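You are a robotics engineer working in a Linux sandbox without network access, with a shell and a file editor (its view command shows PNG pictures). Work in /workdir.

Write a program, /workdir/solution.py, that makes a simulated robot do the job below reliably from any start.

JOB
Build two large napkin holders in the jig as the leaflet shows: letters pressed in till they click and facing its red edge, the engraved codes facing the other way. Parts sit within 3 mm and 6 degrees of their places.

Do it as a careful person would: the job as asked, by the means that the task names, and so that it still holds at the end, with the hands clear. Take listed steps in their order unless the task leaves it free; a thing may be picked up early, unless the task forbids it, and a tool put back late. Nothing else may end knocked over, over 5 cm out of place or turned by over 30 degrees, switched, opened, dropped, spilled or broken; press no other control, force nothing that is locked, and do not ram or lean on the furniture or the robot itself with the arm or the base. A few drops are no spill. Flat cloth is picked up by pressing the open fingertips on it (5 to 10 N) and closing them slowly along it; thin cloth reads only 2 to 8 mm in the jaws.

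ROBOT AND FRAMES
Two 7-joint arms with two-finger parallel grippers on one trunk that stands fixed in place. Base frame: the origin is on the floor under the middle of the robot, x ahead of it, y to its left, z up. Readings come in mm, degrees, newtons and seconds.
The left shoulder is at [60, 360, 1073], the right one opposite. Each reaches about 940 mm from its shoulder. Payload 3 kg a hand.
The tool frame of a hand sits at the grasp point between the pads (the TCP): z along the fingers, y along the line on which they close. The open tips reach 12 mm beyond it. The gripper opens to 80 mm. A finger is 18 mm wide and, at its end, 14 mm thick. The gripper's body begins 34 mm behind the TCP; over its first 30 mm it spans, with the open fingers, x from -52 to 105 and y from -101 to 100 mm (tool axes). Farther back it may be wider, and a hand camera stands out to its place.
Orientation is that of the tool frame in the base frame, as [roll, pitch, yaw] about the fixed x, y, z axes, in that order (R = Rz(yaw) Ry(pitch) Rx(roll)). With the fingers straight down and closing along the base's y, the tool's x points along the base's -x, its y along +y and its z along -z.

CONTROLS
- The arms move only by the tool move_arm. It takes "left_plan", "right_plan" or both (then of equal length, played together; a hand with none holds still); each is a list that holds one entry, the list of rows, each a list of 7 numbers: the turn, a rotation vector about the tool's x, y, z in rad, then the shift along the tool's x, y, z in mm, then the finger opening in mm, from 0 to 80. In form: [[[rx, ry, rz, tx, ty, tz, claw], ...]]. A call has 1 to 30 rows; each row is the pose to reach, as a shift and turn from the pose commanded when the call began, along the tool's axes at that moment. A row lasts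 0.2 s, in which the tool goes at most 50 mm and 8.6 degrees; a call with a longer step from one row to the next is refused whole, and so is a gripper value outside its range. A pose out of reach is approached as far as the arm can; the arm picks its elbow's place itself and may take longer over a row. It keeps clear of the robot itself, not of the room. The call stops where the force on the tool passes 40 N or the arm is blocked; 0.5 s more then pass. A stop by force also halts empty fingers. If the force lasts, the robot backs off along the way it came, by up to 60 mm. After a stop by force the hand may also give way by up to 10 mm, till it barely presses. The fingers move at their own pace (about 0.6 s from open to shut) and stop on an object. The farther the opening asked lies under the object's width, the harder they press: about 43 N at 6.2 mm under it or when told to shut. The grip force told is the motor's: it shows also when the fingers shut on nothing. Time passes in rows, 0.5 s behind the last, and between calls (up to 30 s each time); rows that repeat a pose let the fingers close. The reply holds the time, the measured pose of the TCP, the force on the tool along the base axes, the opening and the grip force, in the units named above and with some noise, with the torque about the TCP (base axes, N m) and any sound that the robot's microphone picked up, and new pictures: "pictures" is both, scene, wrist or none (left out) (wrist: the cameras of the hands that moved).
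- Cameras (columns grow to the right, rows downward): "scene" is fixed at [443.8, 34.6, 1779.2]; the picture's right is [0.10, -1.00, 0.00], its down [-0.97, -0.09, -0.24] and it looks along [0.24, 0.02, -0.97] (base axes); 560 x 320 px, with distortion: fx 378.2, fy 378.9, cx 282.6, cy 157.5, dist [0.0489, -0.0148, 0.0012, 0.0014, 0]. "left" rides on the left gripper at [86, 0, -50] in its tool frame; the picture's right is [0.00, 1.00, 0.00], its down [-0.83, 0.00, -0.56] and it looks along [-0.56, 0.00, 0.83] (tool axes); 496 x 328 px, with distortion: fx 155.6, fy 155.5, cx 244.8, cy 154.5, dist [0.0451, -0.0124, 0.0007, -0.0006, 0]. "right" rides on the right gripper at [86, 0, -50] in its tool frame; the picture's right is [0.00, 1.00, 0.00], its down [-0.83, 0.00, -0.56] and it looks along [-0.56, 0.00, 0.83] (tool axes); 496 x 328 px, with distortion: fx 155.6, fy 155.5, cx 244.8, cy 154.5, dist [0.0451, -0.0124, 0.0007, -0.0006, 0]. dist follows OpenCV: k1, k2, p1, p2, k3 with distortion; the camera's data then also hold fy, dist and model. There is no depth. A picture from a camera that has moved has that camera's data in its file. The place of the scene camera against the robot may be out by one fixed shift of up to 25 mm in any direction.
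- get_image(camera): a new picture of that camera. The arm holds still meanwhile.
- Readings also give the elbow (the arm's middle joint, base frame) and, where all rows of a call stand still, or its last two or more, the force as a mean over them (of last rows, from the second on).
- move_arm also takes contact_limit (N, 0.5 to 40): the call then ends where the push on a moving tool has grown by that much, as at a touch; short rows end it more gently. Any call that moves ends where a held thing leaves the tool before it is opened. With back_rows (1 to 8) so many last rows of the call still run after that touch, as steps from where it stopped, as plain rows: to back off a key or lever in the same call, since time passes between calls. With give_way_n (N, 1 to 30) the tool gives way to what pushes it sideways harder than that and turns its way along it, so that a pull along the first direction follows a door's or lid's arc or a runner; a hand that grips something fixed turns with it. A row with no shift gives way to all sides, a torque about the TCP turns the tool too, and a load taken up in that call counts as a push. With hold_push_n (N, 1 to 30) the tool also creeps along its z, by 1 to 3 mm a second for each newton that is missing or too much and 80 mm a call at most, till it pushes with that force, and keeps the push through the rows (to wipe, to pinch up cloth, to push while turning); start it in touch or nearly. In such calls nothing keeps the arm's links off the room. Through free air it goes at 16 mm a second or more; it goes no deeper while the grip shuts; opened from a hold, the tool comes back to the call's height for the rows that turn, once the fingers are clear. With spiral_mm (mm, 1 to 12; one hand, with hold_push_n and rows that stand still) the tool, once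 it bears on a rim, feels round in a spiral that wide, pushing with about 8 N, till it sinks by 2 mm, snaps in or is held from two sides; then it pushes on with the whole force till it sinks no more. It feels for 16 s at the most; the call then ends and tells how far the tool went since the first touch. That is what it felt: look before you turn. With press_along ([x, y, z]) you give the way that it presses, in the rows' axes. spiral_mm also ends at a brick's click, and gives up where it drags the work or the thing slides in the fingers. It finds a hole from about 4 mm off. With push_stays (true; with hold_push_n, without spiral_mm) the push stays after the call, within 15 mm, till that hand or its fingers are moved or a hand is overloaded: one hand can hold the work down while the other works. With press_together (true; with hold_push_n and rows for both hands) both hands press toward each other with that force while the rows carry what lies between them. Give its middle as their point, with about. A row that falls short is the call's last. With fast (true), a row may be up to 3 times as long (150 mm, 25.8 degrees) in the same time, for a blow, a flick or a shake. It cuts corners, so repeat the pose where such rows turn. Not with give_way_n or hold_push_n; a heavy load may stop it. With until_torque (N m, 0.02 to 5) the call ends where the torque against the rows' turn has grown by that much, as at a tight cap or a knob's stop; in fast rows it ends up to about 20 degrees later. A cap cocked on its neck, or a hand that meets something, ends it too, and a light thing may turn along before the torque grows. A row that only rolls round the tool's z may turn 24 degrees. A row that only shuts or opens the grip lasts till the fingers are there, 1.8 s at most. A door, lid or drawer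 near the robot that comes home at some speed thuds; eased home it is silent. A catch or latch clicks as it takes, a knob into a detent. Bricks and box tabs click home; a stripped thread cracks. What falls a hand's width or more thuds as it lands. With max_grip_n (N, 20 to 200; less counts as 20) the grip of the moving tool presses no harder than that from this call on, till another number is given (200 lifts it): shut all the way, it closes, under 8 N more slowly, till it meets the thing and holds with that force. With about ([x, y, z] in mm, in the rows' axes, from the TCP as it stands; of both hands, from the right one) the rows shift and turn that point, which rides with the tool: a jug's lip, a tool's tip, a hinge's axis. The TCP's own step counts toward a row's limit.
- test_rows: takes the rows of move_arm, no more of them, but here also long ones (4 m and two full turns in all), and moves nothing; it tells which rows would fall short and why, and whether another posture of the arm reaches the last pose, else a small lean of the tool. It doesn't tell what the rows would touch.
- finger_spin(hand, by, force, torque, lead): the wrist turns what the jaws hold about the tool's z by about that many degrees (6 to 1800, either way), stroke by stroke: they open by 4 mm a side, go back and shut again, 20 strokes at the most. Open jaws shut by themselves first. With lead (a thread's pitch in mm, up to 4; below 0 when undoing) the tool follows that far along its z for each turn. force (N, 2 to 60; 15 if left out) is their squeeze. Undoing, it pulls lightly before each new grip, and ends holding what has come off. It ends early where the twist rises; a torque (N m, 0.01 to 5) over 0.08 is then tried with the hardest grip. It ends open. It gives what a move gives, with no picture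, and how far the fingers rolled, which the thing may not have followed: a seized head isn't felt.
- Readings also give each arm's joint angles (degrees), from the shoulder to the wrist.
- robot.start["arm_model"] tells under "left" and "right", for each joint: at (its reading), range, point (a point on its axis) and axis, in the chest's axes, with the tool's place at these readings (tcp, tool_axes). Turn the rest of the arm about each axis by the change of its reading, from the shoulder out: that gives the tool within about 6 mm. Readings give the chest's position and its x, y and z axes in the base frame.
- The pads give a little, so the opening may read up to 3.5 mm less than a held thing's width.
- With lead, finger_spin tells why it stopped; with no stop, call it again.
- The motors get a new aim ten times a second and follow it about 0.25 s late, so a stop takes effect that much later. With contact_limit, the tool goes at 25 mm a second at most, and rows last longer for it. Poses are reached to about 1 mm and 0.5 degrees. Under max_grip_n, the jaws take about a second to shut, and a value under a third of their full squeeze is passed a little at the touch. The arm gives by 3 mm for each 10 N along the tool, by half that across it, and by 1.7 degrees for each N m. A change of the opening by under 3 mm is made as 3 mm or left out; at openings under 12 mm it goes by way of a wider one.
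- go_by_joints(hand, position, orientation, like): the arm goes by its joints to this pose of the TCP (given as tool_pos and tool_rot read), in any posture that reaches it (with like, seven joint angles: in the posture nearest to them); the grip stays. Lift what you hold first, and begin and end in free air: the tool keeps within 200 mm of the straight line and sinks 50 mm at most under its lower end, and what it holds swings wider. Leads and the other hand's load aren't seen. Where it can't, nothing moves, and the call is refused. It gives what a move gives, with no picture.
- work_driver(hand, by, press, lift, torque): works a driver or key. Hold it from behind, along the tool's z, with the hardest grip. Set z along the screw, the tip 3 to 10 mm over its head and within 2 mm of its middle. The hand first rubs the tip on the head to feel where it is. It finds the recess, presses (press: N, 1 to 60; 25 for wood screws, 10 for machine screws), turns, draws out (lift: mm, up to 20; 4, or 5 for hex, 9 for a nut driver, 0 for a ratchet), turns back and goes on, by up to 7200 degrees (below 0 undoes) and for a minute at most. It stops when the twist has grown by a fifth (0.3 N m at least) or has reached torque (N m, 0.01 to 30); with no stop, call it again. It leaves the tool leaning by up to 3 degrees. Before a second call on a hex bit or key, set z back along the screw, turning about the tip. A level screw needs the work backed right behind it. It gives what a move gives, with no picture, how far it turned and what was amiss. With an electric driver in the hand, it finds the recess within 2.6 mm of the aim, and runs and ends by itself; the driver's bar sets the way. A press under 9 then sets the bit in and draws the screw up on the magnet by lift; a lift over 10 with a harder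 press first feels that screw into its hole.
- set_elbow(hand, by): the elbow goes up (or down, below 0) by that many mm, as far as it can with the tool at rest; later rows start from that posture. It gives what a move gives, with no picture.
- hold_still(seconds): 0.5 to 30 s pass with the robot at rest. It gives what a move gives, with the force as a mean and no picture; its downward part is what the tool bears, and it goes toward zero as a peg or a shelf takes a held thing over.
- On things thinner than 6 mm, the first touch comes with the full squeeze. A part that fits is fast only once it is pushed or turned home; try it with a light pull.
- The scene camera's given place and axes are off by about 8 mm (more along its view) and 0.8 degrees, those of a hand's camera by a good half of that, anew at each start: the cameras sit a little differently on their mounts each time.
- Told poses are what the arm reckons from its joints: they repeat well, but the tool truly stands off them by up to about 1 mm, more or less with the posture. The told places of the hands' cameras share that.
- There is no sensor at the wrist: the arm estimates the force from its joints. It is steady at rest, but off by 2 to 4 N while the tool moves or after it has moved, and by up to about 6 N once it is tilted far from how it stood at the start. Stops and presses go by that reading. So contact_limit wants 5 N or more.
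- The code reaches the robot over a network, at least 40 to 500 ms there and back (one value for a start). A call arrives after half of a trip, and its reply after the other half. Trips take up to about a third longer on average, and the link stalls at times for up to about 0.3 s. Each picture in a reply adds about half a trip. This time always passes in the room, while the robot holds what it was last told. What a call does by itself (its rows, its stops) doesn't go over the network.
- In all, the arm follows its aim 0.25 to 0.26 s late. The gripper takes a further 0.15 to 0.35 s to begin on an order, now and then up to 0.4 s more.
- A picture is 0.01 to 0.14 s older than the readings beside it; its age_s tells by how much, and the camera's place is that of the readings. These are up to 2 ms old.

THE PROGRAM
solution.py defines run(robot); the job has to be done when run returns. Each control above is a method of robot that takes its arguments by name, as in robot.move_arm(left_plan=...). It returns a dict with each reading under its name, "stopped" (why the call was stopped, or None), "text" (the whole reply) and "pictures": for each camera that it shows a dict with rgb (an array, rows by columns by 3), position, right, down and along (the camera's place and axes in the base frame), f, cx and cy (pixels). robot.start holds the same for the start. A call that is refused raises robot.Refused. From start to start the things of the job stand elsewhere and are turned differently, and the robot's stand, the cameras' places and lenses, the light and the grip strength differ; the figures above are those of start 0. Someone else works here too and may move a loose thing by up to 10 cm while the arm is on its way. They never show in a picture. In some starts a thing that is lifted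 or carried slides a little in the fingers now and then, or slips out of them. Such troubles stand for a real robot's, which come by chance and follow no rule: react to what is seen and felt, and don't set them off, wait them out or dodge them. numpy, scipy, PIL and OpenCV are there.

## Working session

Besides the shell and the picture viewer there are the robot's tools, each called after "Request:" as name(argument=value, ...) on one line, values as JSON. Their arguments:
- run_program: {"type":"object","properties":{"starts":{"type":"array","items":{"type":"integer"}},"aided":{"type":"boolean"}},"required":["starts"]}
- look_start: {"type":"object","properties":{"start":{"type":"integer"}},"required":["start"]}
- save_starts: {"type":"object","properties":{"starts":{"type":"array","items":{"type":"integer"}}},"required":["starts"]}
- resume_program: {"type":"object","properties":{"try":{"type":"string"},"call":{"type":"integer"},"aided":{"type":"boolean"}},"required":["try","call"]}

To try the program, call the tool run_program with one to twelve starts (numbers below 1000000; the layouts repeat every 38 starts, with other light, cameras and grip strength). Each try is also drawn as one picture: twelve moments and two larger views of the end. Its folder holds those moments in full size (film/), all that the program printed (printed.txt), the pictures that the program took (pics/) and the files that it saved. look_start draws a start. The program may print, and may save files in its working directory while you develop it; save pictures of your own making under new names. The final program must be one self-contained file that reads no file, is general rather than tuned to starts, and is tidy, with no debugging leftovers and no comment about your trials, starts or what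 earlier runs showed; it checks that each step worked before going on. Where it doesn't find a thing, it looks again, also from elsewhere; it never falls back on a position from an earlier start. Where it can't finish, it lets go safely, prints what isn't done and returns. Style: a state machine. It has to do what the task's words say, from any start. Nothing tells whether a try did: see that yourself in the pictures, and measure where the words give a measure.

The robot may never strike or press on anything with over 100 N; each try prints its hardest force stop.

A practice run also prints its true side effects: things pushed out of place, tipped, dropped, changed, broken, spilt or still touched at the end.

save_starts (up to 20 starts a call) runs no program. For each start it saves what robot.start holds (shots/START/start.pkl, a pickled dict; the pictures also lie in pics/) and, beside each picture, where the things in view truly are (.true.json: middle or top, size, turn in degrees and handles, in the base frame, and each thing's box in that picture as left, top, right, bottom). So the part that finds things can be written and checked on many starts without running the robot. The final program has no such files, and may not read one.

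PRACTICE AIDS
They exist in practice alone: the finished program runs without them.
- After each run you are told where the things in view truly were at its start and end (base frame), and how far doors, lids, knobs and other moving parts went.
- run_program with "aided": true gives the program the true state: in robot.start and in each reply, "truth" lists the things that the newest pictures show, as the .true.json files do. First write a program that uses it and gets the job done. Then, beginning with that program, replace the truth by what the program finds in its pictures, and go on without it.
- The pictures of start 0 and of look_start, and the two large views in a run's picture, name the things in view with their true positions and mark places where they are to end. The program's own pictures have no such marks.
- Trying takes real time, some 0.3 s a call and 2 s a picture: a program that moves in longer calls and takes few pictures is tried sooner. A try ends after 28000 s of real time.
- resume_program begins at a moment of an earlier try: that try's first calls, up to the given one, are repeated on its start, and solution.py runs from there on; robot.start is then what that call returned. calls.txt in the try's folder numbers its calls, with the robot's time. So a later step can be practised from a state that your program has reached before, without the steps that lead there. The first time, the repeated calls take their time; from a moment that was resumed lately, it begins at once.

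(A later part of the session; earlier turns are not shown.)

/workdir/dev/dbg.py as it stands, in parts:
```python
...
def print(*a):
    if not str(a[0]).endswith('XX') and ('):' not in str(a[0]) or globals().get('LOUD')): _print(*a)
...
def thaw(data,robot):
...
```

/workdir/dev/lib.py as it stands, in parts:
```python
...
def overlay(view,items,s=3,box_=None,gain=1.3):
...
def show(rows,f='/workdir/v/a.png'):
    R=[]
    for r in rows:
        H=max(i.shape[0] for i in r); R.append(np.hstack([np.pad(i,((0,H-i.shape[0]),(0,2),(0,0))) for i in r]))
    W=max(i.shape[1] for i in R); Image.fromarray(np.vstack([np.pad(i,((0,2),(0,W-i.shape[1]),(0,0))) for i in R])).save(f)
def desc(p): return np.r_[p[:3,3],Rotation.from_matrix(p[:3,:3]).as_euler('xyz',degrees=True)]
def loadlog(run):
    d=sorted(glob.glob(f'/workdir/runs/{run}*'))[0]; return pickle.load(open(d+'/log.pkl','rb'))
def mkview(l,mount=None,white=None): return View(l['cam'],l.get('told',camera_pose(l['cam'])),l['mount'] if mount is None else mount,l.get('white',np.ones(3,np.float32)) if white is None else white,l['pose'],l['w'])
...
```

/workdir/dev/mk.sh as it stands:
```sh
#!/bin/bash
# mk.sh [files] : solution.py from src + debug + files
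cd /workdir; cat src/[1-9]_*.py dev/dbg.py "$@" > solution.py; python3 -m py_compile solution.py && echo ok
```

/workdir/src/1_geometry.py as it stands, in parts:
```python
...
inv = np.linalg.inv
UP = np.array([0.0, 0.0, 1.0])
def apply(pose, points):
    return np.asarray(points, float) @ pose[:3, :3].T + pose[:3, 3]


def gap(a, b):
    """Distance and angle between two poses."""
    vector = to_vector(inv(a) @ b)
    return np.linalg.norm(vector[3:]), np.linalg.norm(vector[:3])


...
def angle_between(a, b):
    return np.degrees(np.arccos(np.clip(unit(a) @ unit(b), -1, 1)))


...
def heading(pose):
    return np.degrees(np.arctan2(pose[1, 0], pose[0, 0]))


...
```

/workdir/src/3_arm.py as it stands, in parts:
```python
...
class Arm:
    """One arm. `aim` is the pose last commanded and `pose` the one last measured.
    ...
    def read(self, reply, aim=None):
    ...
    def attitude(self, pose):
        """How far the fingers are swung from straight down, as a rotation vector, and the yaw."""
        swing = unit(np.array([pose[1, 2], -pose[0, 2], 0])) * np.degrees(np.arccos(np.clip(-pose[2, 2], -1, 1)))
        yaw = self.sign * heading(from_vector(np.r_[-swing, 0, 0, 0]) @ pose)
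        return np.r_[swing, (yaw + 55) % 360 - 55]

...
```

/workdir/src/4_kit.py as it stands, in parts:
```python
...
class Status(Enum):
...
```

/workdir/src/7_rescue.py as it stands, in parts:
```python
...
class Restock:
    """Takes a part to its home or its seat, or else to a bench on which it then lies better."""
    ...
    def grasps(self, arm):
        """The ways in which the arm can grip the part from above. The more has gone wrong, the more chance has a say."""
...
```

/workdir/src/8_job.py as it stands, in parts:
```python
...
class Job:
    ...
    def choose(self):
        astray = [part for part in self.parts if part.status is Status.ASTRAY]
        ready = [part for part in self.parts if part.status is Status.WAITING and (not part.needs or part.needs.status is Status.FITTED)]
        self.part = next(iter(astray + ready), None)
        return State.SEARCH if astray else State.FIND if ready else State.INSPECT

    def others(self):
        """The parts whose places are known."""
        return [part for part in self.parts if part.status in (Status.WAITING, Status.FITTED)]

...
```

```bash
cd /workdir; cat > dev/g1.py <<'E'
exec(open('/workdir/dev/lib.py').read())
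import time
from multiprocessing import Pool
cv2.setNumThreads(1)
SETS=pickle.load(open('/workdir/dev/sets.pkl','rb')); REF=pickle.load(open('/workdir/dev/ref.pkl','rb')); POSES=pickle.load(open('/workdir/dev/poses.pkl','rb'))
Arm.reaches=lambda self,*t: True
def load(k):
    s=SETS[k]; job=thaw(s['job'],None); part=job.parts[s['part']]; part.status=Status.ASTRAY; part.failures=1
    for a in job.arms: a.white=REF[s['run']][a.side]; a.load=None
    if isinstance(part,EngravedPlate): part.home=part.block
    return s,job,part
def D(job,p): return '%s y%.0f t%.0f'%(apply(inv(job.kits[0].jig),p[:3,3]).round(0),heading(inv(job.kits[0].jig)@p),angle_between(p[:3,2],UP))
def one(k):
    s,job,part=load(k)
    if POSES[k] is None: return f'{k} none'
    part.pose=POSES[k]; t0=time.time(); r=Restock(part,job.kits,job.others()); t1=time.time()
    G=[g for arm in (part.arm,part.helper) for g in r.grasps(arm)]; t2=time.time()
    m=r.choose(G); t3=time.time()
    txt=f'{k} F{job.kits[0].jig[0,3]-200:.0f} {part.name} {D(job,part.pose)} | {len(G)} {t2-t1:.1f} {t3-t2:.1f}s'
    if m: txt+=f' | {m.grasp.arm.side[0]} w{m.grasp.width:.0f} c{m.grasp.cost:.0f}/{m.cost:.0f} {m.grasp.arm.attitude(m.grasp.tool)[[0,1,3]].round()} > {m.grasp.arm.attitude(m.tool)[[0,1,3]].round()} '+('ENTRY' if m.entry else 'HOME' if gap(m.target,part.home)[0]<3 and gap(m.target,part.home)[1]<1 else D(job,m.target))
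    return txt
if __name__=='__main__':
    ks=[int(a) for a in sys.argv[1:]] or range(len(SETS))
    for r in Pool(2).map(one,ks): print(r)
E
time python3 dev/g1.py
```

```text
0 F555 left first 8 [-117.   -8.   49.] y115 t152 | 0 0.3 0.0s
1 F555 left 5 [-109. -101.   -2.] y-110 t179 | 0 0.4 0.0s
2 F555 left last 8 [-66. -75.   1.] y101 t90 | 8 0.2 1.0s | l w6 c10/39 [  1. -16. 184.] > [  0. -24.  90.] [-105. -140.   11.] y121 t66
3 F555 right N [  71. -181.   13.] y-2 t0 | 1520 0.9 0.5s | r w39 c1/1 [-0. -8.  2.] > [ 0. -8. -0.] HOME
4 F605 right 5 [ 81. -67.  -8.] y20 t180 | 0 0.2 0.0s
5 F605 right last 8 [  48. -179.    9.] y-141 t175 | 1160 0.7 0.6s | r w28 c11/57 [-37. -30.  51.] > [  0. -44. 180.] [   0. -212.    2.] y90 t92
6 F605 right N [  45. -216.   10.] y-152 t27 | 1708 0.8 0.6s | r w39 c4/4 [ -8. -14. 151.] > [ 0. -5. -0.] HOME
7 F605 right first 8 [ 119. -198.    9.] y6 t44 | 218 0.5 0.1s | r w28 c5/6 [24.  4. 79.] > [-20.   0.  90.] HOME
8 F605 right last 8 [111. -77.   3.] y8 t33 | 5 0.3 0.1s | r w23 c20/29 [  5. -17. 187.] > [-11. -43. 195.] HOME
9 F605 right K [ 134. -168.    9.] y-31 t12 | 130 0.5 0.1s | r w60 c15/15 [-15.  -4.  75.] > [-3. -3. 45.] HOME
10 F605 right N [  56. -142.   10.] y-33 t10 | 685 0.5 0.2s | r w39 c6/6 [ -9. -13.  33.] > [-0. -7.  0.] HOME
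11 none
12 F605 left first 8 [-119. -171.   -2.] y119 t180 | 77 0.4 0.5s | l w27 c12/84 [ 0.  0. 59.] > [-0. -8. -0.] [-222. -222.   -6.] y60 t172
13 F605 left 5 [-134. -144.   18.] y40 t1 | 436 0.4 0.2s | l w28 c0/1 [  0.  -0. 130.] > [-1.  0. 90.] HOME
14 F605 left last 8 [-119. -173.   -2.] y122 t180 | 297 0.4 0.7s | l w28 c13/59 [ 25. -41.  32.] > [  0. -40. 180.] [-222. -212.    2.] y-90 t92
15 F605 left K [-163. -129.    9.] y39 t18 | 82 0.3 0.1s | l w53 c3/21 [ -0.   0. 128.] > [ 0. -0. 90.] [-226. -222.    6.] y0 t18
16 F605 left engraved plate [-310. -105.   66.] y0 t94 | 185 0.2 0.2s | l w27 c2/25 [ 0. 24. -0.] > [ 20. -19.  49.] [-329.   27.   87.] y49 t42
17 F605 right N [  54. -139.   10.] y146 t10 | 564 0.5 0.1s | r w39 c5/6 [-0.  0. 34.] > [ -0.  -9. 180.] HOME
18 F605 right 5 [ 68. -85.   4.] y-57 t28 | 30 0.3 0.1s | r w30 c19/20 [ -4.  -0. 174.] > [ 22. -12. 120.] HOME
19 F605 left first 8 [-123. -161.    8.] y130 t34 | 180 0.4 0.1s | l w28 c18/18 [ 10. -22. 205.] > [ 9. -3. 75.] HOME
20 F605 left 5 [-115.  -70.   -8.] y32 t180 | 8 0.2 0.1s | l w27 c17/91 [  0. -16. 182.] > [  0.  -0. 135.] [-222. -222.   -4.] y-16 t164
21 F605 left K [-166.  -92.    9.] y3 t15 | 32 0.5 0.1s | l w60 c18/18 [ -3.   3. 138.] > [ -2.  -2. 135.] HOME
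22 F605 left N [-109. -159.   12.] y-158 t22 | 898 0.6 0.2s | l w39 c3/4 [11.  4. 22.] > [  0.   5. 180.] HOME
23 F655 left 5 [ -92. -171.   -2.] y-173 t179 | 90 0.3 0.4s | l w28 c12/61 [40.  5. 96.] > [  0. -44. 180.] [  -0. -211.    2.] y-90 t97
24 F655 left last 8 [ -51. -198.   11.] y-161 t180 | 1547 0.7 0.4s | l w20 c14/50 [ 18. -53.  19.] > [  0. -60. 180.] [-222. -209.    7.] y0 t64
25 F505 left foot [-320. -242.    9.] y177 t16 | 139 0.1 0.2s | l w58 c3/24 [-0. -6. 87.] > [-0.  0.  0.] [-315.   15.   61.] y90 t1
26 F505 right drilled plate [-164.  -38.   12.] y1 t0 | 4 0.1 0.1s | l w27 c5/9 [-0. 24.  1.] > [ 0. 24. -0.] HOME
27 none
28 F605 right N [  57. -138.   12.] y-32 t11 | 737 0.6 0.2s | r w52 c5/5 [  7.  -4. 121.] > [12. -0. 90.] HOME
29 F555 left N [-157.  -69.    5.] y80 t4 | 0 0.3 0.0s
30 F605 right foot [94.  1.  1.] y-180 t180 | 107 0.1 0.1s | r w58 c0/70 [-0. -0. 90.] > [  0.   0. 135.] [ 95. -10.   5.] y135 t180
31 F605 right engraved plate [89. 84. 75.] y42 t85 | 16 0.1 0.1s | r w6 c5/34 [-19. -15.  52.] > [-21. -27. 140.] [349.  42.  66.] y8 t57
32 none
33 F506 right foot [ 314. -253.    9.] y170 t15 | 188 0.2 0.3s | r w58 c5/26 [ -1.  -4. 101.] > [-0.  0.  0.] [316.  15.  63.] y-90 t3
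34 F605 right engraved plate [95. 23. 59.] y1 t93 | 116 0.1 0.1s | r w6 c3/3 [ 0. -0. 89.] > [ 0.  0. 90.] ENTRY
35 F605 right drilled plate [-317.    2.   52.] y4 t0 | 0 0.1 0.0s
36 F605 left N [-131. -152.   13.] y-136 t0 | 839 0.5 0.2s | l w39 c0/1 [ 0.  0. 44.] > [ -0.  -0. 180.] HOME
37 F655 left first 8 [-129.  -44.   11.] y64 t86 | 0 0.2 0.0s
38 F655 right last 8 [105. -78.  -4.] y98 t155 | 4 0.2 0.2s | r w28 c18/91 [  1. -16. 184.] > [ 0.  0. 90.] [   2. -221.   -7.] y-165 t174
39 F505 right first 8 [ 124. -186.    5.] y118 t90 | 135 0.3 0.1s | l w28 c3/26 [-22. -10. 115.] > [ -0. -28.   0.] [ 223. -216.    3.] y90 t38
40 F505 right last 8 [112. -94.   3.] y-120 t1 | 38 0.4 0.1s | r w27 c12/12 [ -0.  -0. 165.] > [ 0.  0. 45.] HOME
41 F605 left 5 [-117.  -75.    2.] y-53 t17 | 12 0.3 0.1s | r w30 c20/22 [  7. -15. 172.] > [  6.  -4. 120.] HOME
42 F605 right K [ 110. -180.   15.] y-80 t20 | 657 0.6 0.2s | r w60 c14/14 [  7.  -4. 123.] > [-7. -7. 45.] HOME
43 F505 right engraved plate [101.  29.  66.] y-180 t87 | 173 0.3 0.1s | r w6 c3/33 [-8. -0. 90.] > [20.  4.  1.] [  57. -150.   63.] y-87 t70
real	0m24.122s
user	0m42.040s
sys	0m0.823s
```

```bash
cd /workdir; echo "LOUD=True" > dev/loud.py; dev/mk.sh dev/loud.py; cat dev/n.sh dev/sum1.py
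```

```text
ok
#!/bin/bash
# n.sh RUN [exclude regex] [include regex]
for d in /workdir/runs/$1*; do echo "## $(basename $d)"; grep -vE "^\S+ (${2:-XXX})" $d/notes.txt | grep -E "${3:-.}" | sed -E 's/^\[[0-9]+,([-0-9]+)\]/\1/; s/\[ +/[/g; s/ +\]/]/g; s/\.0([],])/\1/g; s/,//g; s/'"'"'//g' | tr -s ' ' | cut -c1-${W:-200}; done
import sys,glob,re
ALL=len(sys.argv)>2
for d in sorted(glob.glob(f'/workdir/runs/{sys.argv[1]}*')):
    print('##',d[-12:],end=' '); line=''; odd=False; last=''
    def flush():
        if odd or (ALL and '|' in line): print('\n  '+line[:330],end='')
    for l in open(d+'/notes.txt'):
        m=re.match(r'\[(\d+),(-?\d+)\] (.*)',l)
        if not m: continue
        t=m[3]
        if t.startswith('=='):
            n=t.split()[1]; last=t.split()[-1]
            if not n.startswith(('TAKE','INSTALL','RESTOCK','RECOVER')): flush(); line=n.replace('FIND:','')+':'; odd=False
        elif t.startswith('before'): a=t.split(); odd|='|' in line; line+=' |%s(%.1f,%.1f)'%(m[2],float(a[1]),float(a[2]))
        elif t.startswith('hang'): a=t.split(); line+=' %.0fN %.1f/%.1f'%(float(a[3]),float(a[5]),float(a[7]))
        elif t.startswith('push'): line+=' P'+t.split(' w ')[0].split()[-1]+('c' if 'click' in t else '-'); odd|='click' not in t
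        elif t.startswith('insert'): line+=' i'; odd|=line.endswith('i i i i')
        elif t.startswith('down'): line+=' d'; odd|=line.endswith('d d d')
        elif t.startswith('MOVE FAILED'): pass
        elif t.startswith('FAILED'): line+=' <%s %s>'%(m[2],t.split()[1][:4]+' '+re.sub(r'^.*?(it |its |the (left|right) (arm|hand|wrist)|there )',r'\1',t)[:48]); odd=True
        elif t.startswith('GATHER'): line+=' G'+re.sub(r'[ .]+',' ',t[t.find('lost'):]); odd=True
        elif t.strip().startswith('!'): line+=' !'+(re.search(r'at \d+ N',t)[0][3:] if 'its limit' in t else 'reach:'+re.search(r'\(row \d+: (.{0,25})',t)[1] if 'out of reach' in t else 'lost' if 'left the tool' in t else t.strip()[2:40]); odd=True
        elif t.startswith(('refused','off')): line+=' '+t[:3]; odd=True
        elif t.startswith('examine'): line+=' X'+t.split()[-1]
        elif t.startswith('laid'): line+=' L'+t.split()[1]
    flush(); print('\n  end',last,'s')
```

Request:
run_program(starts=[1,10], aided=true)

```text
start 1: the program ran to its end; ended at 2184 s after 1199 calls; force stops 0; side effects: none; picture: runs/077_start1/film.png
truly, at the start (base frame, mm): large slotted foot middle [555.0, 320.0, 758.0], turned -90.0 degrees; large engraved plate middle [645.0, 320.0, 804.0], turned -90.0 degrees; large drilled plate middle [778.0, 320.0, 797.0], turned -90.0 degrees; large slotted foot middle [555.0, -310.0, 758.0], turned -90.0 degrees; large engraved plate middle [645.0, -310.0, 804.0], turned -90.0 degrees; large drilled plate middle [778.0, -310.0, 797.0], turned -90.0 degrees; large letter k middle [626.0, 146.0, 755.0], turned -90.0 degrees; large letter n middle [626.0, 74.0, 755.0], turned -90.0 degrees; large digit eight middle [558.0, 110.0,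 755.0], turned -90.0 degrees; large digit five middle [558.0, 162.0, 755.0], turned -90.0 degrees; large digit eight middle [558.0, 58.0, 755.0], turned -90.0 degrees; large letter k middle [626.0, -136.0, 755.0], turned -90.0 degrees; large letter n middle [626.0, -64.0, 755.0], turned -90.0 degrees; large digit eight middle [558.0, -48.0, 755.0], turned -90.0 degrees; large digit five middle [558.0, -152.0, 755.0], turned -90.0 degrees; large digit eight middle [558.0, -100.0, 755.0], turned -90.0 degrees
truly, at the end (base frame, mm): large slotted foot middle [755.0, 100.0, 753.0], turned -90.0 degrees; large engraved plate middle [777.0, 100.0, 806.0], turned 90.0 degrees; large drilled plate middle [733.0, -90.0, 805.0], turned -89.0 degrees; large slotted foot middle [755.0, -90.0, 753.0], turned -90.0 degrees; large engraved plate middle [777.0, -90.0, 806.0], turned 90.0 degrees; large drilled plate middle [733.0, 101.0, 805.0], turned -91.0 degrees; large letter k middle [730.0, 121.0, 830.0], turned -91.0 degrees; large letter n middle [729.0, 82.0, 830.0], turned -91.0 degrees; large digit eight middle [730.0, 124.0, 785.0], turned -91.0 degrees; large digit five middle [729.0, 102.0, 785.0], turned -91.0 degrees; large digit eight middle [729.0, 79.0, 785.0], turned -91.0 degrees; large letter k middle [729.0, -70.0, 830.0], turned -89.0 degrees; large letter n middle [730.0, -109.0, 830.0], turned -89.0 degrees; large digit eight middle [730.0, -112.0, 785.0], turned -89.0 degrees; large digit five middle [729.0, -89.0, 785.0], turned -89.0 degrees; large digit eight middle [729.0, -67.0, 785.0], turned -89.0 degrees
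install (left K): it slipped out of the left hand
Both napkin holders are built.

start 10: the program ran to its end; ended at 2815 s after 1712 calls; force stops 0; side effects: none; picture: runs/077_start10/film.png
truly, at the start (base frame, mm): large slotted foot middle [605.0, 270.0, 758.0], turned -90.0 degrees; large engraved plate middle [695.0, 270.0, 804.0], turned -90.0 degrees; large drilled plate middle [828.0, 270.0, 797.0], turned -90.0 degrees; large slotted foot middle [605.0, -360.0, 758.0], turned -90.0 degrees; large engraved plate middle [695.0, -360.0, 804.0], turned -90.0 degrees; large drilled plate middle [827.0, -360.0, 797.0], turned -90.0 degrees; large letter k middle [676.0, 96.0, 755.0], turned -90.0 degrees; large letter n middle [676.0, 24.0, 755.0], turned -90.0 degrees; large digit eight middle [608.0, 60.0, 755.0], turned -90.0 degrees; large digit five middle [608.0, 112.0, 755.0], turned -90.0 degrees; large digit eight middle [608.0, 8.0, 755.0], turned -90.0 degrees; large letter k middle [676.0, -186.0, 755.0], turned -90.0 degrees; large letter n middle [676.0, -114.0, 755.0], turned -90.0 degrees; large digit eight middle [608.0, -98.0, 755.0], turned -90.0 degrees; large digit five middle [608.0, -202.0, 755.0], turned -90.0 degrees; large digit eight middle [608.0, -150.0, 755.0], turned -90.0 degrees
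truly, at the end (base frame, mm): large slotted foot middle [805.0, 50.0, 753.0], turned -90.0 degrees; large engraved plate middle [827.0, 50.0, 806.0], turned 90.0 degrees; large drilled plate middle [783.0, -141.0, 805.0], turned -90.0 degrees; large slotted foot middle [805.0, -140.0, 753.0], turned -90.0 degrees; large engraved plate middle [827.0, -140.0, 806.0], turned 90.0 degrees; large drilled plate middle [783.0, 51.0, 805.0], turned -91.0 degrees; large letter k middle [780.0, 71.0, 830.0], turned -91.0 degrees; large letter n middle [779.0, 32.0, 830.0], turned -91.0 degrees; large letter k middle [779.0, -120.0, 830.0], turned -90.0 degrees; large letter n middle [780.0, -160.0, 830.0], turned -90.0 degrees
install (left 5): it did not click
restock (left 5): there is no room to grip it
restock (left 5): there is no room to grip it
restock (left 5): there is no room to grip it
restock (left 5): there is no room to grip it
search (left 5): the left arm did not get to its pose (out of reach)
Not done: the right drilled plate is not seen in its slots
```

```bash
cd /workdir; W=170 dev/n.sh 077_start1/ 'joints|mount|touch|grip|plate|before|hang|push|end|seize|in hand|find|== (FIND|TAKE|INST)' | head -5; W=170 dev/n.sh 077_start1 'joints|mount|touch|grip|plate|before|hang|push|end|seize|find|== (FIND|TAKE|INST)|down|held|insert' | head -150
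```

```text
## calls.txt
## check.pkl
## film
## film.png
## log.pkl
## 077_start1
-1 == SURVEY 0
0 jig 0.96 0.99
13 pocket [755.24 99.83 752.99 -0.23 -0. -90.2] 0.98 [-0.23 -0. -0.2 0.02 -0.17 -0.04]
26 pocket [755.12 -90.02 752.71 -0.09 0.19 -90.02] 1.00 [-0.09 0.19 -0.01 -0.11 -0.31 -0.54]
26 == SEARCH:left_N 151
29 examine left N [-7.87 11.66 0.26 0.3 -0.19 0.02] 0.94 3
29 == RESTOCK:left_N 177
29 move left 38.60 0.06 0.07 [-0. 0. 0. -0.18] [0. 0.3 0. -0.2] [-60.8 -141. 12.3 0. 0. -0.] False
30 in hand [0.19 -0.43 -0.43 0.31 0.43 0.6] 0.85
30 laid 0.77 [0.4 1. 1.1]
30 == SEARCH:left_N+ 223
33 examine left N [0.17 -0.16 0.02 0.38 -0.55 0.18] 0.97 3
33 == SEARCH:right_N 249
36 examine right N [-8.15 11.76 0.46 0.03 -0.57 -0.12] 0.98 3
36 == RESTOCK:right_N 276
36 move right 52.40 0.01 0.01 [-0. -0. 0. 90.14] [0.57 -0. 0. 90.02] [77.2 -141. 12.3 0. 0. -0.] False
37 in hand [0.4 0.76 -0.42 0.53 0.14 0.31] 0.68
37 laid 0.46 [1.3 0.1 3.1]
37 == SEARCH:right_N+ 312
40 examine right N [0.29 -0.58 0.26 0.27 0.32 0.19] 0.97 3
57 stands left drilled plate 0.27 0.50 0.04 0.77
64 stands right drilled plate -2.57 -2.33 0.40 0.86
70 in hand [-0. 0.2 0. -0.2] 0.89 17.90
74 in hand [0. -0. -0. -0.4] 0.87 17.60
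79 in hand [-0. 0.2 0. -0.4] 0.88 17.80
82 ! go_by_joints stopped (left hand): the held thing left the tool; the commanded pose is now the measured one
82 FAILED INSTALL left K it slipped out of the left hand
82 == RECOVER:left_K 1001
82 == SEARCH:left_K 1016
86 lead [-127. -130. 4.] 1.39
89 examine left K [11.87 9.89 -1.67 -1.13 13.66 27.] 0.97 3
89 == RESTOCK:left_K 1070
89 move left 61.38 16.66 17.04 [0. -0. 0. 146.3] [-10.78 -6.18 0. 119.8] [-141. -129.5 12.3 0. 0. -0.] False
90 in hand [1.11 7.78 0.95 -2.31 1.32 2.61] 0.93
90 laid 0.44 [-0.5 3.8 2.9]
90 == SEARCH:left_K+ 1117
93 examine left K [0.98 0.8 -0.14 -0.16 0.27 0.3] 0.97 3
97 in hand [0.61 -0.02 -0.01 0.] 0.90 25.70
101 in hand [-0.52 -0.06 -0.3 0.02] 0.85 37.30
110 in hand [-0. -0.2 0. -0.4] 0.90 17.90
114 in hand [-0. 0. 0. -0.2] 0.88 17.60
119 in hand [0. 0. -0. -0.4] 0.89 17.80
124 in hand [0.52 -0.08 -0.09 -0.] 0.76 25.70
128 in hand [0.14 -0.09 -0.05 -0.] 0.74 37.30
132 in hand [-0.01 -0.1 -0.17 0.] 0.71 37.30
137 in hand [-0.45 -0.22 -0.01 0.01] 0.67 37.30
141 foot [-0.01 0.01 -0.4 -0.67 -0.47 0.29] [-0.17 -0.1 -0.26 -0.39 -0.43 1.1] 1.00
144 rear [-0.76 -1.16 -0.95 -0.12 -0.38 -0.36] 0.73
145 stands left engraved plate 1.02 -2.24 -0.30 0.84
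146 foot [0. 0. 0.37 -0.43 -0.05 0.12] [-0.24 -0.08 0.47 -0.29 0.26 1.04] 1.00
149 rear [0.17 -1.93 -1.44 0.13 0.54 -0.19] 0.76
150 stands right engraved plate -0.97 -0.48 0.20 0.71
150 == INSPECT 2157
151 stands left drilled plate 1.33 0.99 -0.15 0.69
151 stands left engraved plate 1.06 -1.54 -0.23 0.86
152 stands right drilled plate -1.06 -0.69 0.37 0.75
152 stands right engraved plate -0.90 0.83 0.33 0.71
152 == FINISH 2177
## 077_start10
-1 == SURVEY 0
0 jig 0.94 1.00
13 pocket [805.18 49.06 753.06 -0.26 -0.08 -90.19] 0.99 [-0.26 -0.08 -0.55 1. -0.26 -0.29]
26 pocket [805.39 -140.72 753.32 -0.26 0.24 -89.92] 0.94 [-0.26 0.24 -0.28 1.11 -0.17 0.08]
26 == SEARCH:left_N 149
29 examine left N [-7.94 11.57 -0.03 -0.11 -0.53 -0.1] 0.98 3
29 == RESTOCK:left_N 176
29 move left 38.60 0.15 0.17 [-0. 0. 0. -0.29] [-0. -0.11 0. -0.19] [-60.8 -141. 12.3 0. 0. -0.] False
30 in hand [0.13 -0.4 -0.32 0.26 0.31 1.19] 0.87
30 laid 3.76 [-4.3 1.5 7.7]
30 == SEARCH:left_N+ 212
33 examine left N [0.92 -5.49 1.38 5.3 3.26 0.26] 0.97 3
33 == RESTOCK:left_N+ 236
33 move left 38.60 0.81 0.90 [0. 0. 0. 0.07] [0.02 5.3 0. -0.19] [-60.8 -141. 12.3 0. 0. -0.] False
34 in hand [0.05 3. 0.31 0.55 0.66 0.54] 0.66
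34 laid 0.55 [-0.5 -0.6 2.4]
34 == SEARCH:left_N++ 271
37 examine left N [0. -0.13 0.21 -0.01 -0.1 0.37] 0.99 3
37 == SEARCH:right_N 298
40 examine right N [-8.77 11.6 -0.27 -0.15 -0.24 -0.18] 0.95 3
40 == RESTOCK:right_N 326
40 move right 52.40 0.04 0.04 [0. 0. 0. 90.1] [0.24 0. 0. 89.92] [77.2 -141. 12.3 0. 0. 0.] False
41 in hand [-0.03 -0.67 0.38 2.34 -0.15 2.12] 0.86
41 laid 2.62 [-0.3 -3.6 6.2]
41 == SEARCH:right_N+ 361
44 examine right N [-1.55 0.54 0.05 0.15 -0.28 -0.37] 0.96 3
61 stands left drilled plate 3.02 -2.02 1.12 0.79
68 stands right drilled plate -1.00 0.01 0.36 0.79
74 in hand [-0. 0.2 0. -0.2] 0.92 17.80
78 in hand [-0. 0.2 0. -0.8] 0.90 17.60
80 FAILED INSTALL left 5 it did not click
80 == RECOVER:left_5 953
80 == SEARCH:left_5 969
84 lead [-118. -70. -2.] 1.29
87 examine left 5 [39. 126.88 -20.36 -179.94 0.3 6.53] 0.96 3
87 == RESTOCK:left_5 1024
87 FAILED RESTOCK left 5 there is no room to grip it
87 == RECOVER:left_5+ 1024
87 == SEARCH:left_5+ 1030
90 examine left 5 [39.05 126.84 -20.49 -179.78 0.59 6.46] 0.94 3
90 == RESTOCK:left_5+ 1058
90 move left 20.05 11.84 83.22 [1.75 -15.9 0. 186.27] [-0. -0. 0. 90.] [-104.48 -152. 1.76 164.22 0. -89.81] False
91 in hand [-0.56 -0.06 -2.23 0.41 -0.82 -0.05] 0.95
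91 laid -0.28 [-0.7 0.3 2.3]
91 == SEARCH:left_5++ 1099
94 examine left 5 [51.72 45.02 -14.32 179.56 -0.09 -89.27] 0.94 3
94 == RESTOCK:left_5++ 1126
94 move left 20.05 3.34 73.35 [8. 0.08 0. 90.54] [-0. -0. 0. 90.] [-105.12 -152. 3.17 -172.44 0. -89.81] False
95 in hand [1.56 0.17 -2.29 0.67 0.45 0.34] 0.96
95 laid 0.22 [-2.1 0.9 1.8]
95 == SEARCH:left_5+++ 1161
98 examine left 5 [52.43 45.34 -14.34 179.48 -0.3 -89.83] 0.95 3
98 == RESTOCK:left_5+++ 1188
98 FAILED RESTOCK left 5 there is no room to grip it
98 == RECOVER:left_5++ 1188
98 == SEARCH:left_5++++ 1194
101 examine left 5 [52.31 45.5 -14.17 179.4 -0.09 -89.78] 0.94 3
101 == RESTOCK:left_5++++ 1221
101 FAILED RESTOCK left 5 there is no room to grip it
101 == RECOVER:left_5+++ 1221
101 == SEARCH:left_5+++++ 1227
104 examine left 5 [52.41 45.3 -14.23 179.73 -0.28 -89.82] 0.94 3
104 == RESTOCK:left_5+++++ 1253
104 FAILED RESTOCK left 5 there is no room to grip it
104 == RECOVER:left_5++++ 1253
104 == SEARCH:left_5++++++ 1260
107 examine left 5 [52.5 45.55 -14.55 179.79 -0.17 -89.94] 0.90 3
107 == RESTOCK:left_5++++++ 1288
107 move left 20.05 -2.36 67.94 [0. 0. 0. 89.88] [0. -0. 0. 90.] [-105. -152. -1.85 179.79 0. -89.81] False
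108 in hand [0.89 -0.98 0.6 -0.01 -0.98 0.12] 0.83
108 laid 1.47 [-0.3 1.3 3.7]
108 == SEARCH:left_5+++++++ 1322
111 examine left 5 [49.91 45.63 -9.71 160.2 -0.73 -86.4] 0.96 3
111 == RESTOCK:left_5+++++++ 1349
111 move left 20.05 -7.43 66.12 [-15.97 -0.95 0. 93.41] [0. -16. 0. 180.] [-222. -221.18 -3.32 160.2 0. 0.19] False
112 in hand [0. 0. 0. 0. 0. 0.] 0.00
112 laid 0.21 [-1.1 1.1 2.5]
112 == SEARCH:left_5++++++++ 1387
115 examine left 5 [-64.64 -24.04 -20.42 -179.78 -0.19 1.01] 0.89 3
115 == RESTOCK:left_5++++++++ 1417
115 move left 27.68 1.91 52.64 [32. 0.46 0. 90.82] [0. -52. 0. 180.] [-222.04 -210.99 2.74 -180. -84.19 90.19] False
116 in hand [0.54 0.15 0.09 0.69 -0.14 2.19] 0.64
116 laid -0.00 [-0.4 -0.2 0.8]
116 == SEARCH:left_5+++++++++ 1457
119 examine left 5 [-65.41 -14.54 -10.62 -160.52 -89.31 70.51] 0.57 2
119 ! move_arm left hand out of reach approached as far as the arm can: row 5 (row 5: joint 6 at its end (1 is at the shoulder); short by 1.0 mm and 5.0 degrees)
119 off [12.8 13.61 39.96 6.01 5.53 -3.71]
119 ! move_arm left hand out of reach approached as far as the arm can: row 1 (row 1: joint 6 at its end (1 is at the shoulder); short by 1.0 mm and 7.0 degrees)
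119 off [12.56 13.9 38.98 4.89 4.73 -3.51]
119 MOVE FAILED target [582.78 177.17 820.19 180. 55. 180.] at [577.1 181.9 818.2 157.4 32. 130.7] q [41.5 32.9 -21.1 143.9 -2.3 -32.4 -13.]grep: /workdir/runs/077_start1/calls.txt/notes.txt: Not a directory
grep: /workdir/runs/077_start1/check.pkl/notes.txt: Not a directory
grep: /workdir/runs/077_start1/film/notes.txt: No such file or directory
grep: /workdir/runs/077_start1/film.png/notes.txt: Not a directory
grep: /workdir/runs/077_start1/log.pkl/notes.txt: Not a directory
```

View /workdir/runs/077_start10/film.png

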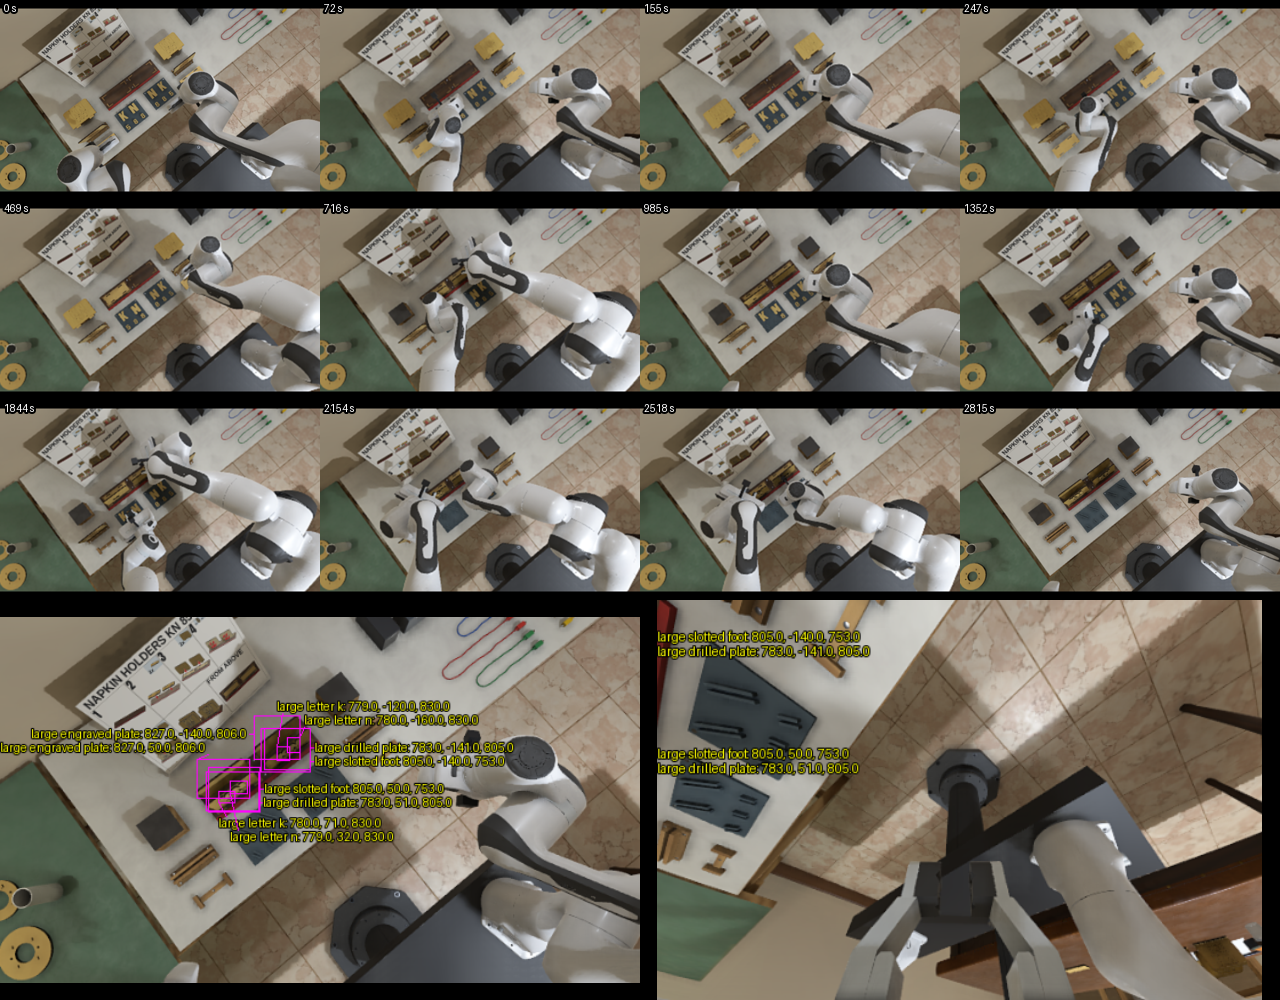

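```bash
cd /workdir; W=170 dev/n.sh 077_start10 'joints|mount|touch|grip|plate|before|hang|push|end|seize|find|== (FIND|TAKE|INST)|down|held|insert' | sed -n '97,200p'; W=170 dev/n.sh 077_start10 | grep -E '^(7[4-9]|80) ' | grep -v joints; grep -E "^ *(1|2|3|100|1712)\b" runs/077_start10/calls.txt | cut -c1-150; ls -la --time-style=full-iso runs/077_start1*/film.png
```

```text
124 == RESTOCK:left_5+++++++++ 1541
124 move left 27.68 -11.65 11.83 [0.07 16. 0. 179.76] [0. -32. 0. 180.] [-222.03 -213.33 4.8 -0. -41.63 -89.81] False
125 in hand [0.9 0.22 1.35 -0.11 -0.08 0.32] 0.95
125 laid 0.40 [-0.1 0.7 1.6]
125 == SEARCH:left_5+++++++++++ 1597
128 examine left 5 [-63.57 -25.19 -11.1 -8.84 15.31 -96.31] 0.96 3
128 == RESTOCK:left_5++++++++++ 1623
128 move left 27.68 -6.88 -6.74 [-0.58 -7.98 0. -4.15] [-7.49 0.02 0. 89.81] [-157. -197.5 12.3 0. 0. -0.] False
129 in hand [-4.77 -0.97 -1.06 0.26 0.11 1.4] 0.61
129 laid 1.29 [-1.2 0.3 2.8]
129 == SEARCH:left_5++++++++++++ 1669
132 examine left 5 [-0.58 -0.13 0.25 -0.3 0.42 -0.76] 0.99 3
136 in hand [-0. 0.2 0. -0.4] 0.90 17.70
141 in hand [-0. -0. 0. -0.4] 0.90 17.90
146 in hand [-0.28 -0.04 0.57 -0.01] 0.94 25.50
150 in hand [-0.08 0.05 -0.1 0.01] 0.95 37.30
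160 in hand [0. 0. 0. -0.2] 0.91 17.90
164 in hand [-0. 0.2 0. -0.2] 0.89 17.80
169 in hand [-0. 0. -0. -0.6] 0.89 17.90
174 in hand [0.57 -0.1 -0.42 -0.] 0.66 25.60
178 in hand [-0.3 -0.17 -0.38 0.02] 0.70 37.30
180 foot [0.01 0.02 -0.39 -0.55 -0.66 -0.59] [0.06 -0.06 -0.38 -0.77 -0.46 0.42] 1.00
183 rear [-0.48 0. -1.61 -0.23 0.38 -0.11] 0.75
184 stands left engraved plate 0.61 -1.29 -0.29 0.86
185 foot [0. 0.02 0.18 0.18 0.02 0.43] [-0.37 -0.04 0.27 -0.29 -0.16 0.89] 1.00
188 rear [-0.04 -0.75 -0.1 0.08 0.59 0.41] 0.72
189 stands right engraved plate -1.08 -0.49 -0.15 0.87
189 == INSPECT 2786
190 stands left drilled plate 3.67 -1.20 0.33 0.78
190 stands left engraved plate 2.32 -0.39 -0.17 0.82
191 stands right drilled plate -4.24 -4.48 0.75 0.77
191 stands right engraved plate -2.47 -1.60 -0.50 0.88
191 == FINISH 2808
74 in hand [-0. 0.2 0. -0.2] 0.92 17.80
74 plate [0.25 -0.15 -0.06 -0.52 0.57 0.6] 9 0.78
74 before 0 0.30 []
74 push 1 3 6 10 11 13 14 w -2.50 click 
74 end []
74 == FIND:left_5 812
76 find left 5 [0.39 -0.37 -0.19 -0.05 -0.01 -0.08] 0.92 0
76 == TAKE:left_5 818
76 touch 0.40 [-4.3 1. 8.3]
76 grip [0. -0. 0.03 0.23 -0.12 0.5]
76 seize left 5 17.60 18.80
76 == INSTALL:left_5 857
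77 plate [-0.13 -0.19 -0.02 -0.39 0.84 0.49] 7 0.90
78 in hand [-0. 0.2 0. -0.8] 0.90 17.60
78 plate [-0.01 -0.09 -0.08 0.01 0.72 0.73] 7 0.65
78 before 0 0.30 []
79 plate [0.23 -0.23 -0.01 0.15 0.83 -0.15] 5 0.68
79 hang 6.00 force 6.40 kin 7.88 depth 8.81
80 plate [-0.46 -0.11 0.69 -0.75 0.85 -0.3] 4 0.57
80 hang 6.00 force 1.90 kin 5.87 depth 6.83
80 push 1 3 2 3 4 7 9 12 15 18 21 25 27 31 34 w -17.00 
80 push 1 2 3 5 8 12 15 18 23 25 30 33 w -14.50 
80 push 1 2 4 5 8 12 15 16 18 23 25 28 32 35 w -17.50 
80 FAILED INSTALL left 5 it did not click
80 == RECOVER:left_5 953
80 end []
80 == SEARCH:left_5 969
1 1.0 s move_arm
2 5.0 s go_by_joints
3 6.8 s move_arm
100 163.6 s test_rows
1712 2814.8 s move_arm
-rw-r--r-- 1 agent agent 1574675 1970-01-01 00:00:00.000000000 +0000 runs/077_start1/film.png
-rw-r--r-- 1 agent agent 1675042 1970-01-01 00:00:00.000000000 +0000 runs/077_start10/film.png
```

```bash
cd /workdir; awk '{print $4}' runs/077_start10/calls.txt | uniq -c | awk '$2=="test_rows" && $1>1' | tr '\n' ' '; grep -n "RESTOCK:left_5+++ " runs/077_start10/notes.txt; python3 - <<'E'
exec(open('/workdir/dev/lib.py').read())
L=loadlog('077_start10')
for i in range(85,124): print(i,L[i]['side'],L[i]['q'].round(),desc(L[i]['pose']).round())
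show([[overlay(mkview(L[i]),[],3)[300:750,450:1050] for i in (78,79,80)]])
E
```

```text
     25 test_rows      27 test_rows      29 test_rows      25 test_rows      12 test_rows       6 test_rows       2 test_rows       4 test_rows 180:[713,98] == RESTOCK:left_5+++ 1188
85 left [  21.   39.    4.  107.  -22.   22. -136.] [675.  72. 817. 180. -15.   0.]
86 left [ 49.  47. -24. 100.  11.  16. -35.] [718.  38. 831. 158.  12. 117.]
87 left [ -12.   46.   36.  110.   10.   10. -123.] [693.  84. 828. 151.  17.  52.]
88 left [  20.   39.    4.  106.  -23.   22. -136.] [675.  72. 811. 180. -15.   0.]
89 left [ 49.  47. -23. 100.  10.  15. -34.] [717.  38. 825. 158.  12. 118.]
90 left [ -12.   46.   36.  110.   11.   10. -124.] [692.  84. 822. 151.  17.  52.]
91 left [ 44.  55. -23.  91.  20.  25.  22.] [ 729.   72.  770. -180.   16. -174.]
92 left [  26.   35.    3.  115.   -9.   26. -144.] [598.  59. 794. 180.  -5.  -0.]
93 left [ 54.  46. -25. 101.  21.  24. -40.] [665.  15. 804. 167.   8. 119.]
94 left [   1.   39.   28.  115.   34.   16. -132.] [622.  45. 812. 159.  23.  55.]
95 left [ 41.  47. -15.  95.   6.  43. -64.] [653.  59. 774. 180.  -8.  91.]
96 left [  40.   35.  -10.  115.    7.   26. -154.] [597.  59. 796. 180.  -5.  -0.]
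97 left [ 63.  50. -35. 100.  36.  28. -49.] [666.  15. 806. 167.   8. 119.]
98 left [  21.   35.    7.  112.   56.   24. -145.] [622.  45. 814. 159.  23.  55.]
99 left [  27.   36.    2.  115.   -9.   26. -144.] [ 597.   59.  790. -180.   -5.    0.]
100 left [ 55.  47. -25. 101.  22.  24. -40.] [665.  14. 800. 167.   8. 119.]
101 left [   1.   40.   28.  115.   34.   16. -132.] [622.  45. 809. 159.  23.  54.]
102 left [   7.   38.   22.  113.  -32.   29. -128.] [598.  59. 791. 180.  -5.   0.]
103 left [ 37.  43.  -7. 102.  -8.  23. -21.] [665.  15. 800. 167.   7. 119.]
104 left [-18.  49.  44. 116. -12.  13. -99.] [622.  45. 809. 159.  23.  55.]
105 left [  17.   36.   12.  114.  -20.   27. -136.] [597.  59. 790. 180.  -5.  -0.]
106 left [ 46.  45. -16. 102.   7.  23. -30.] [666.  14. 800. 167.   7. 119.]
107 left [ -11.   44.   38.  116.    8.   13. -114.] [622.  46. 808. 159.  23.  54.]
108 left [ 24.  45.   3.  98.  -3.  37. -61.] [653.  59. 774. 180.   0.  90.]
109 left [  28.   35.    2.  115.   -8.   26. -144.] [ 598.   59.  792. -180.   -5.    0.]
110 left [ 54.  47. -25. 101.  21.  25. -40.] [666.  14. 802. 167.   7. 119.]
111 left [   1.   39.   28.  115.   34.   16. -132.] [623.  45. 810. 159.  23.  54.]
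112 left [ 23.  43.   3. 104.  26.  28. -84.] [653.  63. 778. 180.  16.  93.]
113 left [  38.   27.  -15.  144.   -7.   -3. -148.] [522. 176. 779. 180. -15.   0.]
114 left [  30.   36.   -7.  106.   -1.   67. -160.] [ 558.  163.  810. -165.   25.    0.]
115 left [ -47.   56.   58.  135. -142.   32.   -2.] [529. 146. 779. 143.  -6.  57.]
116 left [-18.  55.  51. 107. -71.  78. -19.] [584. 174. 770. 180. -32.  91.]
117 left [  16.   26.   -2.  137.  -56.    4. -110.] [532. 178. 785. 180. -15.   0.]
118 left [   1.   39.   24.  103.  -20.   71. -148.] [ 568.  164.  816. -165.   25.   -0.]
119 left [ -30.   35.   40.  126.   17.   37. -184.] [556. 201. 806. 150.  15.   0.]
120 left [  38.   26.  -15.  142.   -2.   -2. -152.] [ 532.  177.  785. -180.  -15.    0.]
121 left [  31.   37.  -10.  104.    1.   68. -162.] [ 568.  164.  815. -165.   25.   -0.]
122 left [  10.   28.    1.  124.   46.   48. -203.] [556. 202. 805. 150.  15.   0.]
123 left [101.  73. -64. 127. 164.  20. -84.] [583. 177. 820. 180.  55. 180.]
```

View /workdir/v/a.png

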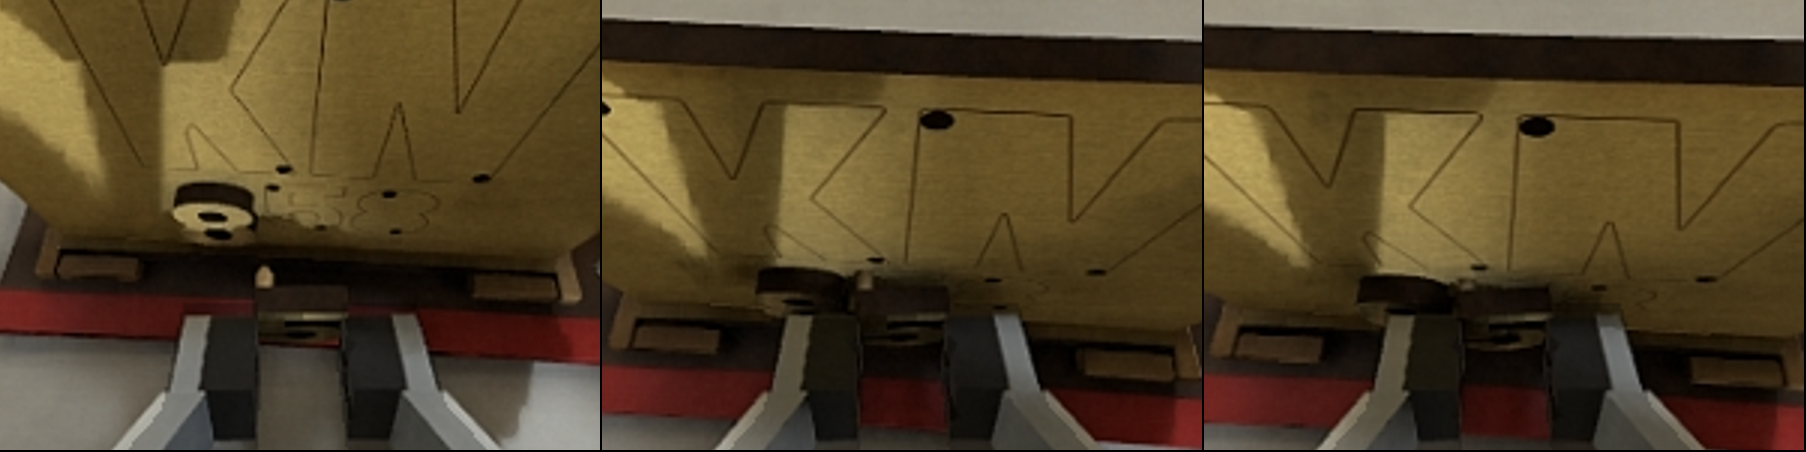

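```bash
cd /workdir; for r in 074 070 077; do python3 dev/sum1.py $r all | grep -E "_5\+*:" | cut -c1-150 | tr '\n' ';' | sed 's/  */ /g; s/(0.0,0.3)//g'; echo; echo; done
```

```text
 left_5: |66 6N 7.5/8.9 4N 7.4/8.7 |69(0.0,1.4) 7N 8.3/9.0 6N 7.8/8.4 |72(0.0,-0.8) 6N 7.6/7.9 3N 6.8/7.2 5N 6.5/7.1 P16c; right_5: |102 3N 6.6/6.9 P16c; left_5: |63 1N 6.1/7.2 P17c; left_5: |66 5N 8.3/8.8 -1N 6.2/7.0 P15c; right_5: |93 3N 6.5/6.9 P15c; left_5: |66 1N 6.0/7.0 P16c; right_5: |94 4N 7.5/8.2 5N 5.4/6.0 P12c; left_5: |66 0N 7.5/8.4 4N 5.6/6.8 P12c; right_5: |94 2N 6.4/6.9 P14c; left_5: |62 1N 6.2/6.8 P17c; left_5: |66 3N 6.1/7.1 P16c; right_5: |91 1N 6.7/6.9 P15c; left_5: |66 1N 6.2/7.2 P15c; left_5: |74 1N 6.5/7.0 P15c; right_5: |99 1N 6.4/7.4 5N 5.9/6.8 P16c; left_5: |66 0N 6.2/6.9 P14c; right_5: !40 N <91 TAKE the right hand did not get hold of it>; right_5+: |97 5N 8.1/8.3 1N 6.5/6.3 P15c; left_5: |65 3N 8.0/9.3 7N 6.2/7.8 6N 6.2/7.4 P33- P32- P32- <68 INST it did not click>; SEARCH:left_5: Glost [-95 -32 37 ] lies [-117 -75 -2 ] -143 00 17; right_5: |100 2N 6.5/7.1 P14c; left_5: |66 3N 7.0/7.1 P18c; right_5: |91 -0N 6.2/6.8 P13c;

 left_5: !lost <70 INST it slipped out of the left hand>; SEARCH:left_5: Glost [-129 -157 19 ] lies [-109 -101 3 ] 160 00 180; right_5: |127 2N 6.3/6.9 P15c; left_5: |66 2N 6.2/7.2 P16c; right_5: |96 6N 8.2/9.2 3N 7.6/8.9 7N 6.8/8.1 |100(0.0,1.4) 4N 7.4/7.9 4N 7.2/7.8 6N 6.8/7.6 P34- P32- P34- <103 INST it did not click>; SEARCH:right_5: Glost [ 94 -32 38 ] lies [ 81 -67 -3 ] -71 00 180; left_5: |66 -0N 6.6/7.0 P19c; right_5: |102 2N 6.3/6.6 P15c; left_5: !lost <66 INST it slipped out of the left hand>; SEARCH:left_5: Glost [-135 -164 9 ] lies [-134 -143 14 ] -50 00 0; right_5: |134 1N 6.3/6.9 P16c; left_5: |66 -0N 6.4/7.4 2N 6.0/7.0 P14c; right_5: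 |93 3N 6.6/7.7 6N 5.6/6.5 P16c; left_5: |66 1N 6.0/6.9 P12c; right_5: |93 1N 6.3/6.8 P14c; left_5: |66 -1N 6.5/7.4 1N 5.8/6.6 P13c; right_5: |93 0N 6.2/7.1 P32- P32- P36- <94 INST it did not click>; SEARCH:right_5: Glost [ 95 -32 37 ] lies [ 68 -87 0 ] -147 00 27; left_5: |73 6N 7.5/8.2 2N 5.8/6.2 P33- P32- P35- <75 INST it did not click>; SEARCH:left_5: Glost [-95 -31 37 ] lies [-115 -69 -3 ] -60 00 180; right_5: |117 7N 6.7/7.1 P13c; left_5: !lost <64 INST it slipped out of the left hand>; SEARCH:left_5: Glost [-106 -158 46 ] lies [ -92 -171 3 ] 97 00 180; right_5: |104 2N 5.9/7.0 P15c; left_5: |65 5N 8.0/9.0 3N 7.6/8.6 4N 5.7/6.8 P35- P32- P32- <68 INST it did not click>; SEARCH:left_5: Glost [-95 -32 37 ] lies [-173 -82 -2 ] -17 00 17; right_5: |94 1N 6.6/7.2 P15c;

 left_5: |74 2N 6.3/7.0 P15c; right_5: |114 2N 6.2/6.8 P17c; left_5: |78 6N 7.9/8.8 2N 5.9/6.8 P34- P33- P35- <80 INST it did not click>; SEARCH:left_5: X3 <87 REST there is no room to grip it>; SEARCH:left_5+++: X3 <98 REST there is no room to grip it>; SEARCH:left_5++++: X3 <101 REST there is no room to grip it>; SEARCH:left_5+++++: X3 <104 REST there is no room to grip it>; SEARCH:left_5+++++++++: X2 !reach:joint 6 at its end (1 is off !reach:joint 6 at its end (1 is off <119 SEAR the left arm did not get to its pose ; left_5+: |136 2N 6.7/6.9 P19c; right_5: |164 4N 6.7/7.0 P16c;
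```

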